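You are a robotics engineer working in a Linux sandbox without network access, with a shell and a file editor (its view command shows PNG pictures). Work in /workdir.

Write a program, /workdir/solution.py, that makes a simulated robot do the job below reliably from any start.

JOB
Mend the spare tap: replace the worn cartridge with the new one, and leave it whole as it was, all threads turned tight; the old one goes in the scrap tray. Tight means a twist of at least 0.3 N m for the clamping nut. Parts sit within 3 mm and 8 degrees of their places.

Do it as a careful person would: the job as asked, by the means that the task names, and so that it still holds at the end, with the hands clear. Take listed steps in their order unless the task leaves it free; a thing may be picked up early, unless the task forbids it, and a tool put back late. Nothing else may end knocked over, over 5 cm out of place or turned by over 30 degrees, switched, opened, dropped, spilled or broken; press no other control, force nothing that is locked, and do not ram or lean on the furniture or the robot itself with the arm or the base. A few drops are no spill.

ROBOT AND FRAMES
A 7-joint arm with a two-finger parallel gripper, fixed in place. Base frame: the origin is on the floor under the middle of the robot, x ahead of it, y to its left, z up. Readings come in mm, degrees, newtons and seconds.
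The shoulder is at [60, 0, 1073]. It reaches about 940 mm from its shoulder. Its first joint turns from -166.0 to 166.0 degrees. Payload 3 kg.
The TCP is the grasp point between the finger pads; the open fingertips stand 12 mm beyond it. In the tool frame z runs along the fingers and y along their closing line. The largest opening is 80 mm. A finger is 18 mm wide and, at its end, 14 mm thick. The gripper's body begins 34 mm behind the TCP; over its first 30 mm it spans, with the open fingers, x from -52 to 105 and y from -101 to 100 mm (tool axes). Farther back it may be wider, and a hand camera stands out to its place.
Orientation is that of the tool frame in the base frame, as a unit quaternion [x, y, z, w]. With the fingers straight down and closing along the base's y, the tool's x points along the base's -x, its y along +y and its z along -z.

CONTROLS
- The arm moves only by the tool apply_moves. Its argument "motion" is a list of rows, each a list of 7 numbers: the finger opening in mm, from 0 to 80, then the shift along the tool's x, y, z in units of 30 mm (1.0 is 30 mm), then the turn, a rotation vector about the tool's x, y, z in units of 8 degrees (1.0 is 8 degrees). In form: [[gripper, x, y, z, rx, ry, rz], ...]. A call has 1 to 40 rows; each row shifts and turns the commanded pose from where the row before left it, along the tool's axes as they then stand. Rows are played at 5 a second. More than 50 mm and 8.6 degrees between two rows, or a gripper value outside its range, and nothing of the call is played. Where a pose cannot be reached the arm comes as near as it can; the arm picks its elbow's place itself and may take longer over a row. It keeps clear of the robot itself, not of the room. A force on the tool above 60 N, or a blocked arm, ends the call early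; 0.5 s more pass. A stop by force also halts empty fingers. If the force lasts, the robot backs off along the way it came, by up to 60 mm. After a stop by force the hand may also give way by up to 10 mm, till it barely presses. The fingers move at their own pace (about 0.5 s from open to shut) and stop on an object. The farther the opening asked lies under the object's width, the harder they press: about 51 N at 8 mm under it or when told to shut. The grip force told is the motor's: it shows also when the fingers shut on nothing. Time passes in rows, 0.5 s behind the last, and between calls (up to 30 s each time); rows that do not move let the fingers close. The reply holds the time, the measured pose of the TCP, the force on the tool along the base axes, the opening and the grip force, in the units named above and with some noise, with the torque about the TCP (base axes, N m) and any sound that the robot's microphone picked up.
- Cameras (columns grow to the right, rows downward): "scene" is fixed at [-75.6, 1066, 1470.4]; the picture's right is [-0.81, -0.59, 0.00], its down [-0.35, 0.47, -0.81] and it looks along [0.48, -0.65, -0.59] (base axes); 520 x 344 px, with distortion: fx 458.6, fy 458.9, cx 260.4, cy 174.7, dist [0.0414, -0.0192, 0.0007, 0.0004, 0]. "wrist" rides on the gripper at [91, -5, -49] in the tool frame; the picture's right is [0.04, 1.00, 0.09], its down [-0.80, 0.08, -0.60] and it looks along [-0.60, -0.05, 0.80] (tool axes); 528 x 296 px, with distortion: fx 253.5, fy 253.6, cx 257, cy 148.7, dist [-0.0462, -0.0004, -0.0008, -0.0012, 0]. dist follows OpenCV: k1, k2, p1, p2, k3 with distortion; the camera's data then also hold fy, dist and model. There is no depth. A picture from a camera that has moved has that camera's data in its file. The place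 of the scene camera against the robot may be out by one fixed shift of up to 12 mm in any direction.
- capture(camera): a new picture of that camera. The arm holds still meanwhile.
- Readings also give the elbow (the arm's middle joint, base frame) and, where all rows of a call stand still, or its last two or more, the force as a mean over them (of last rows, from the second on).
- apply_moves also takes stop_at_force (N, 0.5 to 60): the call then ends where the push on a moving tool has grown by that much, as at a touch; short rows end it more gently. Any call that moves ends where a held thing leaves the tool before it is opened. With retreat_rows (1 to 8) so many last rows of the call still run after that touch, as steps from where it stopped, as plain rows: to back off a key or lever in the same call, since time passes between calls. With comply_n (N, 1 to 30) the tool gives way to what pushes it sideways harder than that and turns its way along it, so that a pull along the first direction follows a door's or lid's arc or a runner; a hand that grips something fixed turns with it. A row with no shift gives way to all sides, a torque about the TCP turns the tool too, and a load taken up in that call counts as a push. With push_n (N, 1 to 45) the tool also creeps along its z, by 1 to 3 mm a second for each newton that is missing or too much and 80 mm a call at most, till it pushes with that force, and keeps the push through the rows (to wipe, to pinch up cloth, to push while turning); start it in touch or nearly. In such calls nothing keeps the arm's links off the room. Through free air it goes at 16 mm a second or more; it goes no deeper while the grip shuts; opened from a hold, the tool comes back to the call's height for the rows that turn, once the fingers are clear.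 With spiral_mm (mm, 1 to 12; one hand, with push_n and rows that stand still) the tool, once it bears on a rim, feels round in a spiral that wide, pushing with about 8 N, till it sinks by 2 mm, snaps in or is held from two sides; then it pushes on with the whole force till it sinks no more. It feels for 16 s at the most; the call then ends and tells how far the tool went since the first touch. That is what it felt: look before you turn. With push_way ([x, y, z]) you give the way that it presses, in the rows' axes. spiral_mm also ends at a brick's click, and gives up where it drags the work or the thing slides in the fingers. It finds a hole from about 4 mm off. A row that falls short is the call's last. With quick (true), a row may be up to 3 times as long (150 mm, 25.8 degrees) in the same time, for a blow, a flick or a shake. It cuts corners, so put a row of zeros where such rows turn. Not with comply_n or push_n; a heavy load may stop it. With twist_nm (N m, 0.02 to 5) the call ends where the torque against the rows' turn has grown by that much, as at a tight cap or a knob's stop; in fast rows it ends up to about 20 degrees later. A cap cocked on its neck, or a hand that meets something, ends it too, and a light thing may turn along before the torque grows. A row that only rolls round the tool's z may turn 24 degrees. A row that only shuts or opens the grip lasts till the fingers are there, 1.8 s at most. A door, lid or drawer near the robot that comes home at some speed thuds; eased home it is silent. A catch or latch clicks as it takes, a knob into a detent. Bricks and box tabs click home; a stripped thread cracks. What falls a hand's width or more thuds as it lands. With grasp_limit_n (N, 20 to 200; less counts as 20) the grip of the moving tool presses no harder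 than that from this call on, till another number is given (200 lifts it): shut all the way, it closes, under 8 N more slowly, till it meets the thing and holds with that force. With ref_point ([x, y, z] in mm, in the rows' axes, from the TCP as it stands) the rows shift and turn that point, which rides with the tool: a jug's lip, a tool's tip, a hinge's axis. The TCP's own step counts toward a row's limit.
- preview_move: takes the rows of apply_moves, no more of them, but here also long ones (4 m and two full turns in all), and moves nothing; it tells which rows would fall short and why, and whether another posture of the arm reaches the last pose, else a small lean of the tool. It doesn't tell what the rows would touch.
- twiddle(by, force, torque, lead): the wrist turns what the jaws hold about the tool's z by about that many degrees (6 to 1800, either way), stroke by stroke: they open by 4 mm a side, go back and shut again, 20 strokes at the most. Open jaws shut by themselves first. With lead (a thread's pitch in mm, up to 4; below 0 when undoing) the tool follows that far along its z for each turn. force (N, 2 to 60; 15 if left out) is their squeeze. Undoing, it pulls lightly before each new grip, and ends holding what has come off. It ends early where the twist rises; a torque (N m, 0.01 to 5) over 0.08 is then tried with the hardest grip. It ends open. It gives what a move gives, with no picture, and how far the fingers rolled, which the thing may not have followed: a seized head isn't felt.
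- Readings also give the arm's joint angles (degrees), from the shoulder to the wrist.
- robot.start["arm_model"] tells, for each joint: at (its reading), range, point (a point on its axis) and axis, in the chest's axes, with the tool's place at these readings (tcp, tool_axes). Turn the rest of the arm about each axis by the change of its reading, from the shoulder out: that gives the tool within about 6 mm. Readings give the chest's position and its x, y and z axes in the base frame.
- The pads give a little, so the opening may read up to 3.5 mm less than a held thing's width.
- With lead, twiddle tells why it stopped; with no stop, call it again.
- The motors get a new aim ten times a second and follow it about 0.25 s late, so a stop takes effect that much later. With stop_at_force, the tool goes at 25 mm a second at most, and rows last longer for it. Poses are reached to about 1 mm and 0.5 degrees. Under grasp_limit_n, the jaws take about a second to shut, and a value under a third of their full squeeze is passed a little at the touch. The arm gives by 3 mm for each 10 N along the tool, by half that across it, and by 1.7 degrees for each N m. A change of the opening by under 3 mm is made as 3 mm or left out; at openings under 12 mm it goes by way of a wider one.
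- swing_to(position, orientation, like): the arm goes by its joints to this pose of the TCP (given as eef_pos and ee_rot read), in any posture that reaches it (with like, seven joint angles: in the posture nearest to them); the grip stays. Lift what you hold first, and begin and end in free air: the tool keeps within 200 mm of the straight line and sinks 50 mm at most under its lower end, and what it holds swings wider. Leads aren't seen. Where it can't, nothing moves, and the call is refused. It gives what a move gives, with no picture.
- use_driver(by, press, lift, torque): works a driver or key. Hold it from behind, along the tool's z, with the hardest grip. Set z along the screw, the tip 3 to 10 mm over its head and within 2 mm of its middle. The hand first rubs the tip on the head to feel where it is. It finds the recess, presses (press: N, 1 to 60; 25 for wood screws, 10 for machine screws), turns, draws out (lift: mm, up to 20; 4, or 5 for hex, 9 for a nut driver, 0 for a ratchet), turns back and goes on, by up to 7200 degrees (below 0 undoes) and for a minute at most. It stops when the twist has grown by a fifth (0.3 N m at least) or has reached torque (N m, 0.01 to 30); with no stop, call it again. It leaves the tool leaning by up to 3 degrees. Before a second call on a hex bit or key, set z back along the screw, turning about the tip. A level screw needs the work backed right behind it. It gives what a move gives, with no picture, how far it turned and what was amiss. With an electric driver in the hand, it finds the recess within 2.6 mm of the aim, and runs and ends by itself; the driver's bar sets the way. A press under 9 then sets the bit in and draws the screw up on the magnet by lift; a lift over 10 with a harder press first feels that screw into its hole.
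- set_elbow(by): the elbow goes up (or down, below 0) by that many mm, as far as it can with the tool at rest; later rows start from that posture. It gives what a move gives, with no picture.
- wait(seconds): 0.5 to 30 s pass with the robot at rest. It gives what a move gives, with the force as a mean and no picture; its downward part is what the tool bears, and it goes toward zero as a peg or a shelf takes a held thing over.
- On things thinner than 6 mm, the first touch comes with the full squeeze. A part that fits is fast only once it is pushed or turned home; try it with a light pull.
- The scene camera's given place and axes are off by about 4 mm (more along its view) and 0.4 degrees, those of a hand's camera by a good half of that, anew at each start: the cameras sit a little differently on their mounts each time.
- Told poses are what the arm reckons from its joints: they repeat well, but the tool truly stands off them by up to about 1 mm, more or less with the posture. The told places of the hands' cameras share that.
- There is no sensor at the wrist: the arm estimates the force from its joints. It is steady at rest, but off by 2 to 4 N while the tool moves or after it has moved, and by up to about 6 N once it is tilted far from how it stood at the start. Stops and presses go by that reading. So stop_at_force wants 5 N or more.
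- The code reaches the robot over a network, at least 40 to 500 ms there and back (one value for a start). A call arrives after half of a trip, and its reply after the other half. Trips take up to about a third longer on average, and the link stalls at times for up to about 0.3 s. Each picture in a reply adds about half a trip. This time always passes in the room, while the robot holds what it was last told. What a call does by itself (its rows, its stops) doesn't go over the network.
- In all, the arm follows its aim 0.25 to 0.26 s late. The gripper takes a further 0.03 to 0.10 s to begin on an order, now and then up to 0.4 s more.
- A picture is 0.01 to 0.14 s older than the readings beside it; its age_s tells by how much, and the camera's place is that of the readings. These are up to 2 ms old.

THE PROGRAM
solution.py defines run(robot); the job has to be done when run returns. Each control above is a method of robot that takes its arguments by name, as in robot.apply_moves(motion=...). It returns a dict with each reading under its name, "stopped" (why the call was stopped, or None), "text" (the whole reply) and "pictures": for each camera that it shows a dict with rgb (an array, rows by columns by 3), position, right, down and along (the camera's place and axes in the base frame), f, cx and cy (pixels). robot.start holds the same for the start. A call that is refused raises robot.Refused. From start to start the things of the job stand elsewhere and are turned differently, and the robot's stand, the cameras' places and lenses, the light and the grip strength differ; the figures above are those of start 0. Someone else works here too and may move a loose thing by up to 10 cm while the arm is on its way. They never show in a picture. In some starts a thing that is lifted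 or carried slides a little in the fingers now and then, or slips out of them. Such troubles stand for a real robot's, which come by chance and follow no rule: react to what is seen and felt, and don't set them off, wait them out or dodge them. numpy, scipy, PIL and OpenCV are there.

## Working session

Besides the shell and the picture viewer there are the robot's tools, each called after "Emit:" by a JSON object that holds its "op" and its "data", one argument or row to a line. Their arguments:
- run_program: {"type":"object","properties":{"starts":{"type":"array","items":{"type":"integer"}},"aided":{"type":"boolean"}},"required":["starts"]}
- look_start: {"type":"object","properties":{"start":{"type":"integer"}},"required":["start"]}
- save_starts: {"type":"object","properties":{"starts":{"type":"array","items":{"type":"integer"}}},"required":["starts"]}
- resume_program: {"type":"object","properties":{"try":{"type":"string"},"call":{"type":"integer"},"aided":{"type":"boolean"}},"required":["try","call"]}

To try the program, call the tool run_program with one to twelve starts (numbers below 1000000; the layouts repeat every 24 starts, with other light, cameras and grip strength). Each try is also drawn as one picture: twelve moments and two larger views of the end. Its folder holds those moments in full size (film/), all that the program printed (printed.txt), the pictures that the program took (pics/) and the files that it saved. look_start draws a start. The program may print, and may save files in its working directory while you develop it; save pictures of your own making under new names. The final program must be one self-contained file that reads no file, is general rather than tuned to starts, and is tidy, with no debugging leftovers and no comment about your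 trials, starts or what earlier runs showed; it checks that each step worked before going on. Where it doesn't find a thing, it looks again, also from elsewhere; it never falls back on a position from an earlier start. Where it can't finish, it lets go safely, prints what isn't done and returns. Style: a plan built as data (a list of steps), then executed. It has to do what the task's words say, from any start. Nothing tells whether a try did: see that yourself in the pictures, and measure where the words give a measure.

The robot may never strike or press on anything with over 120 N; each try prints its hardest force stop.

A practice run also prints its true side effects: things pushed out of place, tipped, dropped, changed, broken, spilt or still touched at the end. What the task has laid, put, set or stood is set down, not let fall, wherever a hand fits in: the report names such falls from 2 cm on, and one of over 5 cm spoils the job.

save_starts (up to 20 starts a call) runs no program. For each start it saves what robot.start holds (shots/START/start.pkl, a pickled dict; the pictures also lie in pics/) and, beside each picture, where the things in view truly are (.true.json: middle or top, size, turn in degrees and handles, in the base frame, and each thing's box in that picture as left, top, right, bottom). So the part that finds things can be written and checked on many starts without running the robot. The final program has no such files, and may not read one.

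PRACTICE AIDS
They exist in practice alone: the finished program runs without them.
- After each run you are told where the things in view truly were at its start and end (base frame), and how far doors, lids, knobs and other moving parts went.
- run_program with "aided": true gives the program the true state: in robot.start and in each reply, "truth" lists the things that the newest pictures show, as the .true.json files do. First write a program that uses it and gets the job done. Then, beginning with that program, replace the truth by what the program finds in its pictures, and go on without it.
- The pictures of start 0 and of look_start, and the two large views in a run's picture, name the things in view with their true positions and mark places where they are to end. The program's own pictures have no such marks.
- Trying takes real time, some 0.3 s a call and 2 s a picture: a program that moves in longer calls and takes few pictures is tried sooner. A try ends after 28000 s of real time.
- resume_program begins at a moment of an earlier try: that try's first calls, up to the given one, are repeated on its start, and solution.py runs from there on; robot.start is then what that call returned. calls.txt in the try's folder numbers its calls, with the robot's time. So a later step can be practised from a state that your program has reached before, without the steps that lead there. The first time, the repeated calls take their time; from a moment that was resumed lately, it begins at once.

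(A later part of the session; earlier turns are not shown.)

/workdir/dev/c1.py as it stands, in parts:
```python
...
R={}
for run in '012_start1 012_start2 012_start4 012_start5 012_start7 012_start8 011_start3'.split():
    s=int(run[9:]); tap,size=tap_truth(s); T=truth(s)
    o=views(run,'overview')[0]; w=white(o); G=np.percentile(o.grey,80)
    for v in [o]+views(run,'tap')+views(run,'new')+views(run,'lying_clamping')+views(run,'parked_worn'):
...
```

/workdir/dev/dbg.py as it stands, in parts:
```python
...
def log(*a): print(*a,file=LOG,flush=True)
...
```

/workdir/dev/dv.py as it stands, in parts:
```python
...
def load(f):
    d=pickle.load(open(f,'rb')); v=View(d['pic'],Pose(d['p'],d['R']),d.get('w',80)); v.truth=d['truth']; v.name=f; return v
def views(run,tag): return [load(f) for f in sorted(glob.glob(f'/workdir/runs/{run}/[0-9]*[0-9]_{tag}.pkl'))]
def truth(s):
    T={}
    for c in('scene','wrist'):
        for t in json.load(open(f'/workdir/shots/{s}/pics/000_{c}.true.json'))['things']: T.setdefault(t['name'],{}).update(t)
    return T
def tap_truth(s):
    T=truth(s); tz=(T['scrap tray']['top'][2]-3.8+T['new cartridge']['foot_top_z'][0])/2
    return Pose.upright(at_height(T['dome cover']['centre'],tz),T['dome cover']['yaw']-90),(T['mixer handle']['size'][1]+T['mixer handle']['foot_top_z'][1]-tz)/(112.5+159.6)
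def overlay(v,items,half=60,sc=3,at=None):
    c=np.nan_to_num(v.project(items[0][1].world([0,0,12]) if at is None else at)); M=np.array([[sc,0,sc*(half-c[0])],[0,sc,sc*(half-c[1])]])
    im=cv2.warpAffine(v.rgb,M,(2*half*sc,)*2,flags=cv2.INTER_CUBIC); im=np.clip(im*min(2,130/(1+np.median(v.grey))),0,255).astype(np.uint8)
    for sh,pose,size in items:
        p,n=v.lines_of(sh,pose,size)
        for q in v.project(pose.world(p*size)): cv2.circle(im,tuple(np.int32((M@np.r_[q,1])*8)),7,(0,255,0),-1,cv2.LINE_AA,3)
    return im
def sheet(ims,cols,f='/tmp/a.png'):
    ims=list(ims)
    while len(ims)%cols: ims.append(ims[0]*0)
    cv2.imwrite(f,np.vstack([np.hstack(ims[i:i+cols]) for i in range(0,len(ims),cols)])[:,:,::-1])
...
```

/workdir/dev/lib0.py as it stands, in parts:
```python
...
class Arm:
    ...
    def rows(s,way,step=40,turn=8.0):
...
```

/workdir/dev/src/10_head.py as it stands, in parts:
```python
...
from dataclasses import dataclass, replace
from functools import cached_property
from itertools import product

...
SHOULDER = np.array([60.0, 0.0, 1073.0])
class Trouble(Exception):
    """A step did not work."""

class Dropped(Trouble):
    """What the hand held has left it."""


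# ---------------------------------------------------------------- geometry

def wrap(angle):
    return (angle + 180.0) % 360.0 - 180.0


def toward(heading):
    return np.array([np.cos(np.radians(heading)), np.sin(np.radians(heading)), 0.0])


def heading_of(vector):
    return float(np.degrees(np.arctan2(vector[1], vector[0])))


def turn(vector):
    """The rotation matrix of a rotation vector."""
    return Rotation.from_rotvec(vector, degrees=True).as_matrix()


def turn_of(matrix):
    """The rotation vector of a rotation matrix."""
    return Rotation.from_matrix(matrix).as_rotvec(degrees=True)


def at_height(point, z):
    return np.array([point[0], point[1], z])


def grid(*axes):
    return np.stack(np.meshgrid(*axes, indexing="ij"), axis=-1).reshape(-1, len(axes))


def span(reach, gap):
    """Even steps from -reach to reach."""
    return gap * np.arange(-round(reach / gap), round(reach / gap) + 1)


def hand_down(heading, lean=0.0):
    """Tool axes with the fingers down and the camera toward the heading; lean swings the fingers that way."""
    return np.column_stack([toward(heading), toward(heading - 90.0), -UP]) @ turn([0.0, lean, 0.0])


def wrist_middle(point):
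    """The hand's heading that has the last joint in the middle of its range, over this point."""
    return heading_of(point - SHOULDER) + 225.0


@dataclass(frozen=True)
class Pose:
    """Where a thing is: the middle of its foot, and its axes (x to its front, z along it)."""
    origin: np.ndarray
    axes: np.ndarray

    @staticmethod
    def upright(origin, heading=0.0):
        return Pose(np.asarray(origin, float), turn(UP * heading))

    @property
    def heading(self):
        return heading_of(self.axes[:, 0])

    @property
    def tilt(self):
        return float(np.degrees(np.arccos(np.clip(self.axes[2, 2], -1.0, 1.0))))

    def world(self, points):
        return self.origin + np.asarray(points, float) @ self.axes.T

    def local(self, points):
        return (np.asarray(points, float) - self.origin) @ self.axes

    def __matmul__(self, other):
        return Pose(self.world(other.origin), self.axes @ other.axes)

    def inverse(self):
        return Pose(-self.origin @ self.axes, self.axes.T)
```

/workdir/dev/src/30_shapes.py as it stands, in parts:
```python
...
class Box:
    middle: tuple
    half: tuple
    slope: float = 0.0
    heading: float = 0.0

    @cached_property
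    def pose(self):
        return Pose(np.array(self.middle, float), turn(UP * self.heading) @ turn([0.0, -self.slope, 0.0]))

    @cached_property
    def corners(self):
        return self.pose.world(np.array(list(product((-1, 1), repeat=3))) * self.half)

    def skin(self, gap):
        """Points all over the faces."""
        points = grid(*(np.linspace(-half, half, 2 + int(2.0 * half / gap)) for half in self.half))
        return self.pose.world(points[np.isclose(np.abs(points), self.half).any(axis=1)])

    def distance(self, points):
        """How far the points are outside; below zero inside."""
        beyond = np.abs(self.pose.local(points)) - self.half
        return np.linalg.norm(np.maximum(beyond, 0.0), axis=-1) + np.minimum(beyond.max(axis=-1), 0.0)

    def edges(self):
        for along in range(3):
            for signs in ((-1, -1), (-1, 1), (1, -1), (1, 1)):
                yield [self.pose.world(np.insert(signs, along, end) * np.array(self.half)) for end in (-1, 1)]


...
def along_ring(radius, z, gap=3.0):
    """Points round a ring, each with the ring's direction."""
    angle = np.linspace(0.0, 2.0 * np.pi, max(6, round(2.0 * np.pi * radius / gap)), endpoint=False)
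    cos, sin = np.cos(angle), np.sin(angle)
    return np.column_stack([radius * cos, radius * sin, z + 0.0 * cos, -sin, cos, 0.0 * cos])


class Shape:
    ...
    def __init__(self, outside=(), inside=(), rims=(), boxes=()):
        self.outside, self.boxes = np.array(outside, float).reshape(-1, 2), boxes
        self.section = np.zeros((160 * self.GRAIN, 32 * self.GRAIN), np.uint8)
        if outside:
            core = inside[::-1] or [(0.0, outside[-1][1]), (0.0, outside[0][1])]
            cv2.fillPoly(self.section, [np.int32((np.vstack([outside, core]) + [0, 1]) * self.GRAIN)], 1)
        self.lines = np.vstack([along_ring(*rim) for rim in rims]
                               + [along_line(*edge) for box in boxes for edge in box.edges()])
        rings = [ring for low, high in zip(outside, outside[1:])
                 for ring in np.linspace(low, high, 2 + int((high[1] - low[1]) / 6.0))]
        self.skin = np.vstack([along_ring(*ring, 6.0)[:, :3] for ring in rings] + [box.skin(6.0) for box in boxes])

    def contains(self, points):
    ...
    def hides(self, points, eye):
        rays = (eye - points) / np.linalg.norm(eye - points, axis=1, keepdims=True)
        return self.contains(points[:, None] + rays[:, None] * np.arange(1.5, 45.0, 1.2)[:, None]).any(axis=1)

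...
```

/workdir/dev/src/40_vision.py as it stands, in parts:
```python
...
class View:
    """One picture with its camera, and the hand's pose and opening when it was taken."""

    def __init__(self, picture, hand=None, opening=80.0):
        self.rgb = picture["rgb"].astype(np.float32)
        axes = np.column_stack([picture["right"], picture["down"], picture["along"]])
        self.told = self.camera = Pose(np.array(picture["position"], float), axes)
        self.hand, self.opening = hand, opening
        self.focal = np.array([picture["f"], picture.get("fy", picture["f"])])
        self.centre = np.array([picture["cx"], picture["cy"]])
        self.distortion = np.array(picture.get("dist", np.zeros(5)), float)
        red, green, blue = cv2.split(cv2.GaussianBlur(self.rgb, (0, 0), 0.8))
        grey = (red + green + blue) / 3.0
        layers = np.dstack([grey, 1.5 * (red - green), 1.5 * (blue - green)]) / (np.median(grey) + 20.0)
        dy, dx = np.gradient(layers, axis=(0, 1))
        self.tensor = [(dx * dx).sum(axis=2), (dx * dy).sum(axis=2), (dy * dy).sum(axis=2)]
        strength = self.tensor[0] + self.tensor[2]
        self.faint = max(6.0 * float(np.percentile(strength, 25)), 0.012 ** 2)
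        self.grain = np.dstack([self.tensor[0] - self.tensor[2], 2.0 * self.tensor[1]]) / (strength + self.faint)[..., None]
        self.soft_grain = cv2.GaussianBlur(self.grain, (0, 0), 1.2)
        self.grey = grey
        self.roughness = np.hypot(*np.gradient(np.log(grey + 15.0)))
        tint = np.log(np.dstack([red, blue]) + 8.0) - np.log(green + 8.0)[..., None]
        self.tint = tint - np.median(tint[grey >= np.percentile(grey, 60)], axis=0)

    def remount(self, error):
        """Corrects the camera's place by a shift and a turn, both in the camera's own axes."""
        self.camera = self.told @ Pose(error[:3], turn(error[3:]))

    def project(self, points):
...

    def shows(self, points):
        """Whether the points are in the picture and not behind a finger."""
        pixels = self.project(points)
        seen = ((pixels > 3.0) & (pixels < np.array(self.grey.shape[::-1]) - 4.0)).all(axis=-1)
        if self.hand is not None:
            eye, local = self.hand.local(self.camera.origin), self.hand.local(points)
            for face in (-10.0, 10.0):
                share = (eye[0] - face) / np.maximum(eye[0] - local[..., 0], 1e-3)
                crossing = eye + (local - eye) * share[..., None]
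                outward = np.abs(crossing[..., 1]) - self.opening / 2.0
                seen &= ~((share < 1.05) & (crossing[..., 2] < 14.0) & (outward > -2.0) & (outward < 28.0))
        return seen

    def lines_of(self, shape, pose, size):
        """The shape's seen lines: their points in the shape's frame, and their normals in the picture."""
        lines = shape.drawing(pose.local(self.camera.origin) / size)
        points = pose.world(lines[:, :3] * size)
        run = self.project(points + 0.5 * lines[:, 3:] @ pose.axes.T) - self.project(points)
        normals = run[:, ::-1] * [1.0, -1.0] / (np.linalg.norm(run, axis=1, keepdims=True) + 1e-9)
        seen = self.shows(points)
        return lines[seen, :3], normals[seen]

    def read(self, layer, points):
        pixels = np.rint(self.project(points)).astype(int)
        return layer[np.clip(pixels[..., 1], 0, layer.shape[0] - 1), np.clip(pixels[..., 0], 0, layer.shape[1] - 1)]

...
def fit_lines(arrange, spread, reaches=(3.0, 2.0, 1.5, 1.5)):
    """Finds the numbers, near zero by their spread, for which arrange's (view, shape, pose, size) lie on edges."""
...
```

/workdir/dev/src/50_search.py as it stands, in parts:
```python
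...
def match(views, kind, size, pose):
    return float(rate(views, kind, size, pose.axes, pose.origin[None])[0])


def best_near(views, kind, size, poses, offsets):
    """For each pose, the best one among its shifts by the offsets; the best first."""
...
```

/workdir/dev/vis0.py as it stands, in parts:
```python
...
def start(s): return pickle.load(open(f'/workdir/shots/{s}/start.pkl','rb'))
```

```bash
cd /workdir/runs && for s in 2 4 5 7; do cat 012_start$s/printed.txt | cut -c1-110 | grep -v "^ *File\|^  "; done; grep -h "SEATED" 012_start5/log.txt | cut -c1-330; python - <<'E'
import pickle
d=pickle.load(open('/workdir/runs/012_start2/207_end.pkl','rb'))
for k,v in d['truth'].items(): print(k,v)
E
```

```text
pull mixer -7 N 0.0 mm [' pop'] 43.3 31.8
pull dome  -4 N 0.0 mm [' pop'] 48.8 31.9
undo -1140.0 it has come off it
pull worn  -22 N 24.5 mm [] 21.8 32.1
seat new c 15.2 14.0 15 []
seat clamp 9.5
screw 2780.0 None 16.5
check -0.13 0.02 None
seat dome  29.8 -0.5 44 []
seat mixer 15.8 6.1 44 []
pull mixer -23 N 0.1 mm [' pop'] 42.1 38.3
pull dome  0 N 0.0 mm [' pop'] 47.5 38.4
undo -1531.0 it has come off it
pull worn  -17 N 9.1 mm [] 21.1 37.6
seat new c 14.6 9.1 15 []
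seat clamp 5.9
screw 2780.0 None 19.0
check 0.05 0.08 None
Traceback (most recent call last):
<run_path>.Trouble: the arm did not get where it was sent (out of reach)
pull mixer -11 N 0.0 mm [' pop'] 41.7 51.5
pull dome  -12 N 0.0 mm [' pop'] 47.7 50.8
undo -1535.0 it turns too hard,
pull worn  -26 N 8.6 mm [] 21.1 51.0
seat new c 27.5 27.1 15 []
seat clamp 38.6
screw 50.0 e grip shut on nothing 39.3
check -0.07 0.15 None
seat dome  24.3 22.6 44 []
seat mixer 22.7 21.6 44 [' thud']
pull mixer -34 N 0.0 mm [' pop'] 43.2 53.5
pull dome  0 N 0.0 mm [' pop'] 49.3 54.0
undo -1520.0 it has come off it
pull worn  -21 N 28.4 mm [] 21.4 53.8
seat new c 13.2 8.5 15 []
seat clamp 4.3
screw 2770.0 None 15.9
check -0.15 -0.09 None
Traceback (most recent call last):
<run_path>.Trouble: the arm did not get where it was sent (stopped in row 7: the held thing left the tool; the
SEATED new cartridge {'name': 'new cartridge', 'centre': [495.0, 369.0, 875.0], 'size': [33.0, 36.0, 60.0], 'yaw': -90.0, 'tilt': 13, 'foot_top_z': [841.0, 910.0]}
SEATED dome cover {'name': 'dome cover', 'centre': [500.0, 373.0, 861.0], 'size': [48.0, 48.0, 25.0], 'yaw': -86.0, 'tilt': 3, 'foot_top_z': [847.0, 875.0]}
SEATED mixer handle {'name': 'mixer handle', 'centre': [35.0, 872.0, 22.0], 'size': [43.0, 113.0, 36.0], 'yaw': -119.0, 'tilt': 0, 'foot_top_z': [4.0, 40.0]}
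new cartridge {'name': 'new cartridge', 'centre': [410.0, 646.0, 866.0], 'size': [34.0, 36.0, 61.0], 'yaw': -62.0, 'tilt': 1, 'foot_top_z': [835.0, 896.0]}
clamping nut {'name': 'clamping nut', 'centre': [411.0, 647.0, 865.0], 'size': [44.0, 44.0, 14.0], 'yaw': 139.0, 'tilt': 3, 'foot_top_z': [856.0, 873.0]}
dome cover {'name': 'dome cover', 'centre': [414.0, 648.0, 876.0], 'size': [49.0, 49.0, 26.0], 'yaw': -62.0, 'tilt': 16, 'foot_top_z': [856.0, 896.0]}
mixer handle {'name': 'mixer handle', 'centre': [294.0, 687.0, 766.0], 'size': [43.0, 115.0, 36.0], 'yaw': 83.0, 'tilt': 90, 'foot_top_z': [737.0, 795.0]}
scrap tray {'name': 'scrap tray', 'top': [290.0, 571.0, 753.0], 'size': [93.0, 93.0, 21.0], 'yaw': -133.0, 'centre': [290.0, 571.0, 760.0], 'tilt': 0, 'foot_top_z': [749.0, 770.0]}
spare tap leaflet {'name': 'spare tap leaflet', 'centre': [582.0, 724.0, 882.0], 'size': [420.0, 193.0, 265.0], 'yaw': -65.0, 'tilt': 0, 'foot_top_z': [749.0, 1015.0]}
dish soap bar {'name': 'dish soap bar', 'centre': [608.0, 439.0, 760.0], 'size': [70.0, 44.0, 22.0], 'yaw': 4.0, 'tilt': 0, 'foot_top_z': [749.0, 771.0]}
green mailer left inner wall {'name': 'green mailer left inner wall', 'centre': [609.0, 369.0, 751.0], 'handles': [[607.0, 392.0, 751.0]], 'moves': 'turns', 'axis': [1.0, 0.09, 0.0], 'pivot': [612.0, 338.0, 751.0], 'now': 0.0, 'shut_open': [90.0, 0.0]}
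```

```bash
cd /workdir/dev && cat > src/20_arm.py <<'E'


# ---------------------------------------------------------------- the arm

def wrist_middle(point):
    """The hand's heading that has the last joint about in the middle of its range, over this point."""
    return heading_of(point - SHOULDER) + 225.0


def facing(hand):
    """The heading of a hand, however it leans."""
    return heading_of(hand.axes[:, 1]) + 90.0


def winding(hand):
    return wrap(facing(hand) - wrist_middle(hand.origin))


def in_reach(hand):
    wrist = hand.local(SHOULDER) + [0.0, 0.0, 207.0]
    return 300.0 < np.hypot(np.hypot(wrist[0], wrist[1]) - 88.0, wrist[2]) < 708.0 and abs(winding(hand)) < 142.0


def between(here, there, step, wound=0.0):
    """Poses along a straight line, turning the way round that the last joint allows."""
    ends = []
    for pose, offset in ((here, wound), (there, 0.0)):
        heading = wrist_middle(pose.origin) + offset + wrap(winding(pose) - offset)
        ends.append(np.r_[pose.origin, heading, turn_of(hand_down(heading).T @ pose.axes)])
    change = ends[1] - ends[0]
    count = int(np.ceil(max(1.0, np.linalg.norm(change[:3]) / step, np.linalg.norm(change[3:]) / 7.5)))
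    return [Pose(row[:3], hand_down(row[3]) @ turn(row[4:])) for row in np.linspace(*ends, count + 1)[1:]]


class Arm:
    """The robot's controls, in base-frame poses."""

    def __init__(self, robot):
        self.robot = robot
        self.reply = robot.start
        self.roll_range = robot.start["arm_model"]["range"][6]
        self.opening = 80.0

    @property
    def pose(self):
        return Pose(np.array(self.reply["eef_pos"], float), Rotation.from_quat(self.reply["ee_rot"]).as_matrix())

    @property
    def height(self):
        return self.reply["eef_pos"][2]

    @property
    def width(self):
        return self.reply["width"]

    @property
    def last_joint(self):
        return self.reply["joint angles"][6]

    def call(self, control, **arguments):
        """Tells whether the call was stopped early."""
        try:
            self.reply = getattr(self.robot, control)(**arguments)
        except self.robot.Refused as refusal:
            raise Trouble(f"the robot refused: {refusal}") from refusal
        if "left the tool" in (self.reply["stopped"] or ""):
            raise Trouble("it slipped out of the fingers")
        return bool(self.reply["stopped"])

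    def play(self, rows, **options):
        """Plays rows of shift and turn; tells whether they were stopped early."""
        for first in range(0, len(rows), 40):
            motion = [[float(value) for value in (self.opening, *row)] for row in rows[first:first + 40]]
            if self.call("apply_moves", motion=motion, **options):
                return True
        return False

    def way_through(self, poses, step):
        way = [self.pose]
        for pose in poses:
            way += between(way[-1], pose, step, np.mean(self.roll_range) - self.last_joint if len(way) == 1 else 0.0)
        return way

    def move(self, *poses, step=30.0):
        """Goes through free air."""
        way = self.way_through(poses, step)
        steps = [here.inverse() @ there for here, there in zip(way, way[1:])]
        stopped = self.play([[*(step.origin / 30.0), *(turn_of(step.axes) / 8.0)] for step in steps])
        if stopped or np.linalg.norm(self.pose.origin - poses[-1].origin) > 8.0:
            raise Trouble(f"the arm did not get where it was sent ({self.reply['stopped'] or 'it fell short'})")

    def settle(self, pose, tolerance=1.0):
        """Goes through free air, and works off what is left over."""
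        self.move(pose, step=15.0)
        for _ in range(10):
            miss = self.pose.inverse() @ pose
            if np.linalg.norm(miss.origin * [1.0, 1.0, 0.4]) < tolerance and np.linalg.norm(turn_of(miss.axes)) < 0.8:
                break
            self.play([[*(0.6 * miss.origin / 30.0), *(0.6 * turn_of(miss.axes) / 8.0)]])

    def rise(self, distance, step=15.0, **options):
        """Shifts the aim straight up or down, also in touch; tells whether it was stopped early."""
        count = max(1, int(np.ceil(abs(distance) / step)))
        return self.play([[*(self.pose.axes[2] * distance / count / 30.0), 0.0, 0.0, 0.0]] * count, **options)

    def touch(self, distance, force=7.0, step=2.0):
        """Goes down till something pushes back; tells whether anything did."""
        return self.rise(-distance, max(step, distance / 40.0 + 0.01), stop_at_force=force)

    def roll(self, angle, step=23.0, **options):
        """Turns about the tool's z, clockwise from above; tells whether it was stopped early."""
        count = max(1, int(np.ceil(abs(angle) / step)))
        return self.play([[0.0, 0.0, 0.0, 0.0, 0.0, angle / count / 8.0]] * count, **options)

    def roll_left(self, way):
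        """How far the last joint can still roll that way (+1 or -1)."""
        return self.roll_range[way > 0] - 14.0 * way - self.last_joint

    def stay(self, rows=2, **options):
        return self.play([[0.0] * 6] * rows, **options)

    def fingers(self, opening, **options):
        self.opening = float(np.clip(opening, 0.0, 80.0))
        self.stay(3, **options)
E
python - <<'E'
s=open('src/10_head.py').read()
a=s.index('def wrist_middle'); b=s.index('@dataclass(frozen=True)\nclass Pose')
s=s[:a]+s[b:]
a=s.index('class Dropped'); b=s.index('# ------')
s=s[:a]+s[b:]
s=s.replace('''    def __matmul__''','''    def shifted(self, vector):
        return Pose(self.origin + vector, self.axes)

    def __matmul__''')
open('src/10_head.py','w').write(s)
s=open('src/30_shapes.py').read()
s=s.replace('''    @cached_property
    def pose(self):''','''    @staticmethod
    def around(points):
        return Box((points.max(axis=0) + points.min(axis=0)) / 2.0, np.ptp(points, axis=0) / 2.0)

    @cached_property
    def pose(self):''')
s=s.replace('''        self.skin = np.vstack([along_ring(*ring, 6.0)[:, :3] for ring in rings] + [box.skin(6.0) for box in boxes])
''','''        self.lumps = [np.vstack([along_ring(*ring, 6.0)[:, :3] for ring in rings])] if rings else []
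        self.lumps += [box.skin(6.0) for box in boxes]
        self.skin = np.vstack(self.lumps)
''')
s+='''

@lru_cache(maxsize=None)
def hand_boxes(opening):
    """The hand in its own frame: the fingers' tips and roots first, then body, side box, camera and wrist."""
    fingers = [Box((0.0, side * (opening / 2.0 + half[1]), z), half)
               for z, half in ((3.0, (9.0, 7.0, 9.0)), (-20.0, (11.0, 13.0, 14.0))) for side in (-1.0, 1.0)]
    return fingers + [Box((0.0, 0.0, -72.0), (30.0, 102.0, 38.0)), Box((-40.0, 0.0, -65.0), (14.0, 35.0, 21.0)),
                      Box((70.0, 0.0, -68.0), (42.0, 22.0, 22.0)), Box((0.0, 0.0, -220.0), (52.0, 52.0, 110.0))]
'''
open('src/30_shapes.py','w').write(s)
s=open('src/10_head.py').read().replace('import cached_property','import cached_property, lru_cache').replace('import product','import chain, product'); open('src/10_head.py','w').write(s)
s=open('src/40_vision.py').read()
s=s.replace('''    """One picture with its camera, and the hand's pose and opening when it was taken."""

    def __init__(self, picture, hand=None, opening=80.0):''','''    """One picture with its camera."""

    def __init__(self, picture):''').replace('''        self.hand, self.opening = hand, opening
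''','''        self.clear = np.pad(np.ones(np.array(self.rgb.shape[:2]) - 8, np.uint8), 4)
''')
a=s.index('    def shows('); b=s.index('    def lines_of')
s=s[:a]+'''    def cover(self, lump):
        """Marks what a convex thing in the foreground hides."""
        hull = cv2.convexHull(np.int32(np.clip(self.project(lump), -5000.0, 5000.0)))
        cv2.fillConvexPoly(self.clear, hull, 0)
        cv2.polylines(self.clear, [hull], True, 0, 5)

    def shows(self, points):
        return self.read(self.clear, points) > 0

'''+s[b:]
open('src/40_vision.py','w').write(s)
s=open('dv.py').read()
s=s.replace("v=View(d['pic'],Pose(d['p'],d['R']),d.get('w',80));","v=View(d['pic']); v.hand=Pose(d['p'],d['R']); [v.cover(v.hand.world(b.corners)) for b in hand_boxes(round(d.get('w',80)))[:4]]; v.remount(d.get('error',np.zeros(6))); v.clear=d.get('clear',v.clear); v.d=d;")
open('dv.py','w').write(s)
E
cat > t2.py <<'E'
from dv import *
def backdrop(views,tap):
    best=[]
    P=grid(np.arange(20,220,6.),span(240,6),[0.])
    for back,heading,slope in product(np.arange(60,220,5.),span(25,2.5),(58,63,68)):
        pose=tap@Box((-back,0,0),(0,0,0),slope,180+heading).pose; W=pose.world(P)
        g=np.array([np.log(v.read(v.grey,W)+15) for v in views]); sh=np.array([v.shows(W) for v in views])
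        g=g.reshape(len(views),34,-1); g=(g-gaussian_filter(g,(0,2,2))).reshape(len(views),-1); g=np.tanh(g/.1)*sh
        best.append(((g.sum(0)**2-(g*g).sum(0)).sum()/((sh.sum(0)-1)*(g*g).sum(0)+1e-2).sum(),back,heading,slope))
    return sorted(best)[::-1][:3]
ims=[]
for run in '012_start1 012_start2 012_start4 012_start5 012_start7 012_start8'.split():
    s=int(run[9:]); tap,size=tap_truth(s); vs=views(run,'overview')+views(run,'tap'); t=time.time()
    g=Pose.upright(at_height(tap.origin+[15,-12,0],740),tap.heading+3)
    p=best_near(vs,TAP,1.,[g@Pose.upright([0,0,0],h) for h in span(8,2)],grid(span(32,4),span(32,4),span(20,4)))[0]
    def arr(x):
        for v in vs: v.remount(x[:6])
        return [(v,BOARD.shape,Pose.upright(p.origin+x[6:9],p.heading+x[9]),1+x[10]) for v in vs]
    x=fit_lines(arr,[2,2,3,.3,.3,.3,5,5,5,3,.04],(8,6,4,3,2,1.5,1.5)); _,_,q,k=arr(x)[0]
    print(s,p.origin-tap.origin,q.origin-tap.origin,'h %.1f size %.3f %.3f'%(wrap(q.heading-tap.heading),k,size),x[:6],'m %.2f %.2f %.2f'%(match(vs,BOARD,k,q),match(vs,TAP,k,q),match(vs,TAP,k,q@Pose.upright([0,0,0],180))),'%.1f'%(time.time()-t))
    t=time.time(); L=truth(s)['spare tap leaflet']; c=np.array(L['centre'])+toward(L['yaw']-90)*L['size'][1]/2; l=tap.local(c); dh=wrap(L['yaw']-90-tap.heading)
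    print('   ',np.array(backdrop(vs,q)).tolist()[0],'true %.0f %.0f'%(-(l[0]+l[1]*np.tan(np.radians(dh))),dh),'%.1f'%(time.time()-t))
    ims.append(np.uint8(vs[1].rgb*(.5+.5*vs[1].clear[...,None]))[::2,::2])
sheet([cv2.resize(i,(264,148)) for i in ims],3)
E
python t2.py
```

```text
1 [-1.   0.  -1.1] [-0.08  0.21 -1.12] h -0.4 size 1.012 1.010 [-0.74  0.06 -4.31 -0.11  0.16 -0.09] m 0.59 0.58 0.30 4.5Traceback (most recent call last):
  File "/workdir/dev/t2.py", line 21, in <module>
    t=time.time(); L=truth(s)['spare tap leaflet']; c=np.array(L['centre'])+toward(L['yaw']-90)*L['size'][1]/2; l=tap.local(c); dh=wrap(L['yaw']-90-tap.heading)
                     ~~~~~~~~^^^^^^^^^^^^^^^^^^^^^
KeyError: 'spare tap leaflet'
```

View /tmp/a.png

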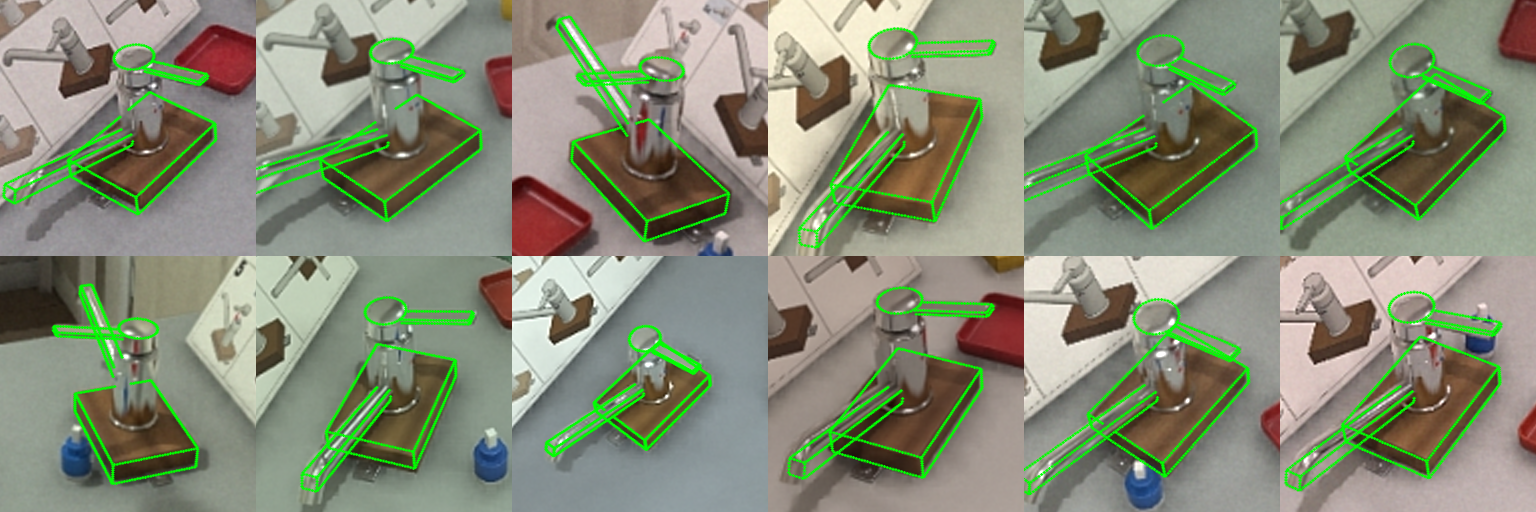

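```bash
cd /workdir/dev && sed -i 's/np.int32((np.vstack(\[outside, core\]) + \[0, 1\]) \* self.GRAIN)/np.int32((np.vstack([outside, core]) + [-0.3, 1.0]) * self.GRAIN)/' src/30_shapes.py && sed -i "s/L=truth(s)\['spare tap leaflet'\]/L=[v.truth['spare tap leaflet'] for v in vs if 'spare tap leaflet' in v.truth][0]/" t2.py && python t2.py
```

```text
1 [-1.   0.  -1.1] [-0.08  0.21 -1.12] h -0.4 size 1.012 1.010 [-0.74  0.06 -4.31 -0.11  0.16 -0.09] m 0.59 0.56 0.30 5.3
    [0.7212018287894963, 95.0, 12.5, 58.0] true 100 11 2.0
2 [-1.   0.  10.9] [ 0.36 -0.16  8.85] h 0.3 size 0.999 1.021 [-1.44 -0.2  -1.95  0.33  0.   -0.4 ] m 0.58 0.58 0.30 5.1
    [0.7930170624027014, 85.0, -5.0, 58.0] true 91 -5 2.0
4 [ 3.   0.  -2.6] [ 1.2   0.67 -3.04] h -0.4 size 1.002 0.994 [ 0.75  0.13 -0.92  0.1   0.02  0.16] m 0.57 0.58 0.28 5.4
    [0.8571076495594829, 145.0, 10.0, 58.0] true 151 10 2.0
5 [-1.   0.  -4.1] [-0.38  0.33 -3.29] h 0.2 size 1.013 1.003 [ 0.57  0.34 -2.2  -0.09 -0.04  0.26] m 0.60 0.61 0.30 5.1
    [0.8366629200226658, 145.0, 2.5, 63.0] true 143 3 2.0
7 [-1.  -4.   8.9] [-0.82 -1.22  5.31] h 0.5 size 1.022 1.036 [ 0.65  2.05  1.3   0.07 -0.01  0.03] m 0.53 0.56 0.25 5.1
    [0.8897649738012869, 140.0, 0.0, 63.0] true 139 1 2.0
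8 [3.  0.  1.9] [ 0.86 -0.29  0.01] h 0.0 size 1.007 1.003 [-0.71  0.54  0.11  0.08  0.06 -0.21] m 0.52 0.52 0.28 5.2
    [0.8910489853851611, 145.0, 7.5, 63.0] true 142 7 2.1
```

View /tmp/a.png

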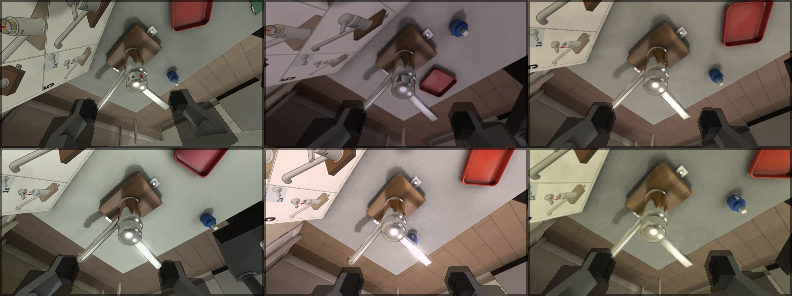

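```bash
cd /workdir/dev && cat > t3.py <<'E'
from dv import *
print(pickle.load(open('cal.pkl','rb')))
ims=[]
for run in '012_start2 012_start5'.split():
    s=int(run[9:]); tap,size=tap_truth(s); vs=views(run,'overview')+views(run,'tap')
    print(s,tap.origin,size,[ (k,t.get('foot_top_z')) for k,t in vs[1].truth.items() if 'green' not in k],[v.d['pic'].get('age_s') for v in vs],vs[0].focal,vs[0].distortion)
    for v in vs: ims.append(overlay(v,[(TAP.shape,tap,size)],95,2,tap.world([0,0,70])))
sheet(ims,4)
E
python t3.py
```

```text
{2: (array([-1.1 , -4.43, -1.72,  0.3 , -0.01, -0.34]), array([411.29, 646.75, 749.11]), -149.82600453391325, np.float64(1.0213190107133214)), 4: (array([0.54, 1.24, 0.05, 0.13, 0.07, 0.2 ]), array([498.85, 493.65, 734.6 ]), 178.5594928045865, np.float64(0.9937496351335585)), 5: (array([ 1.23,  0.46, -1.49, -0.27, -0.15,  0.31]), array([498.68, 374.01, 744.1 ]), -177.87594615648197, np.float64(1.0029288028493375)), 7: (array([-0.09, -0.54,  1.73, -0.05,  0.13,  0.09]), array([473.07, 569.9 , 743.1 ]), -171.52243229220718, np.float64(1.0360170622948828))}
2 [411.  647.  749.1] 1.0213156927600144 [('new cartridge', [749.0, 810.0]), ('dome cover', [848.0, 873.0]), ('mixer handle', [876.0, 912.0]), ('scrap tray', [749.0, 770.0]), ('spare tap leaflet', [749.0, 1015.0]), ('dish soap bar', [749.0, 771.0])] [0.048, 0.041, 0.025, 0.026] [223.9 223.9] [-0.03  0.02 -0.    0.    0.  ]
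5 [499.  374.  744.1] 1.0029400955531054 [('new cartridge', [744.0, 804.0]), ('dome cover', [841.0, 866.0]), ('mixer handle', [868.0, 904.0]), ('scrap tray', [744.0, 765.0]), ('spare tap leaflet', [744.0, 1009.0]), ('dish soap bar', [744.0, 766.0])] [0.035, 0.056, 0.03, 0.032] [234.7 233.6] [-0.07  0.01  0.   -0.    0.  ]
```

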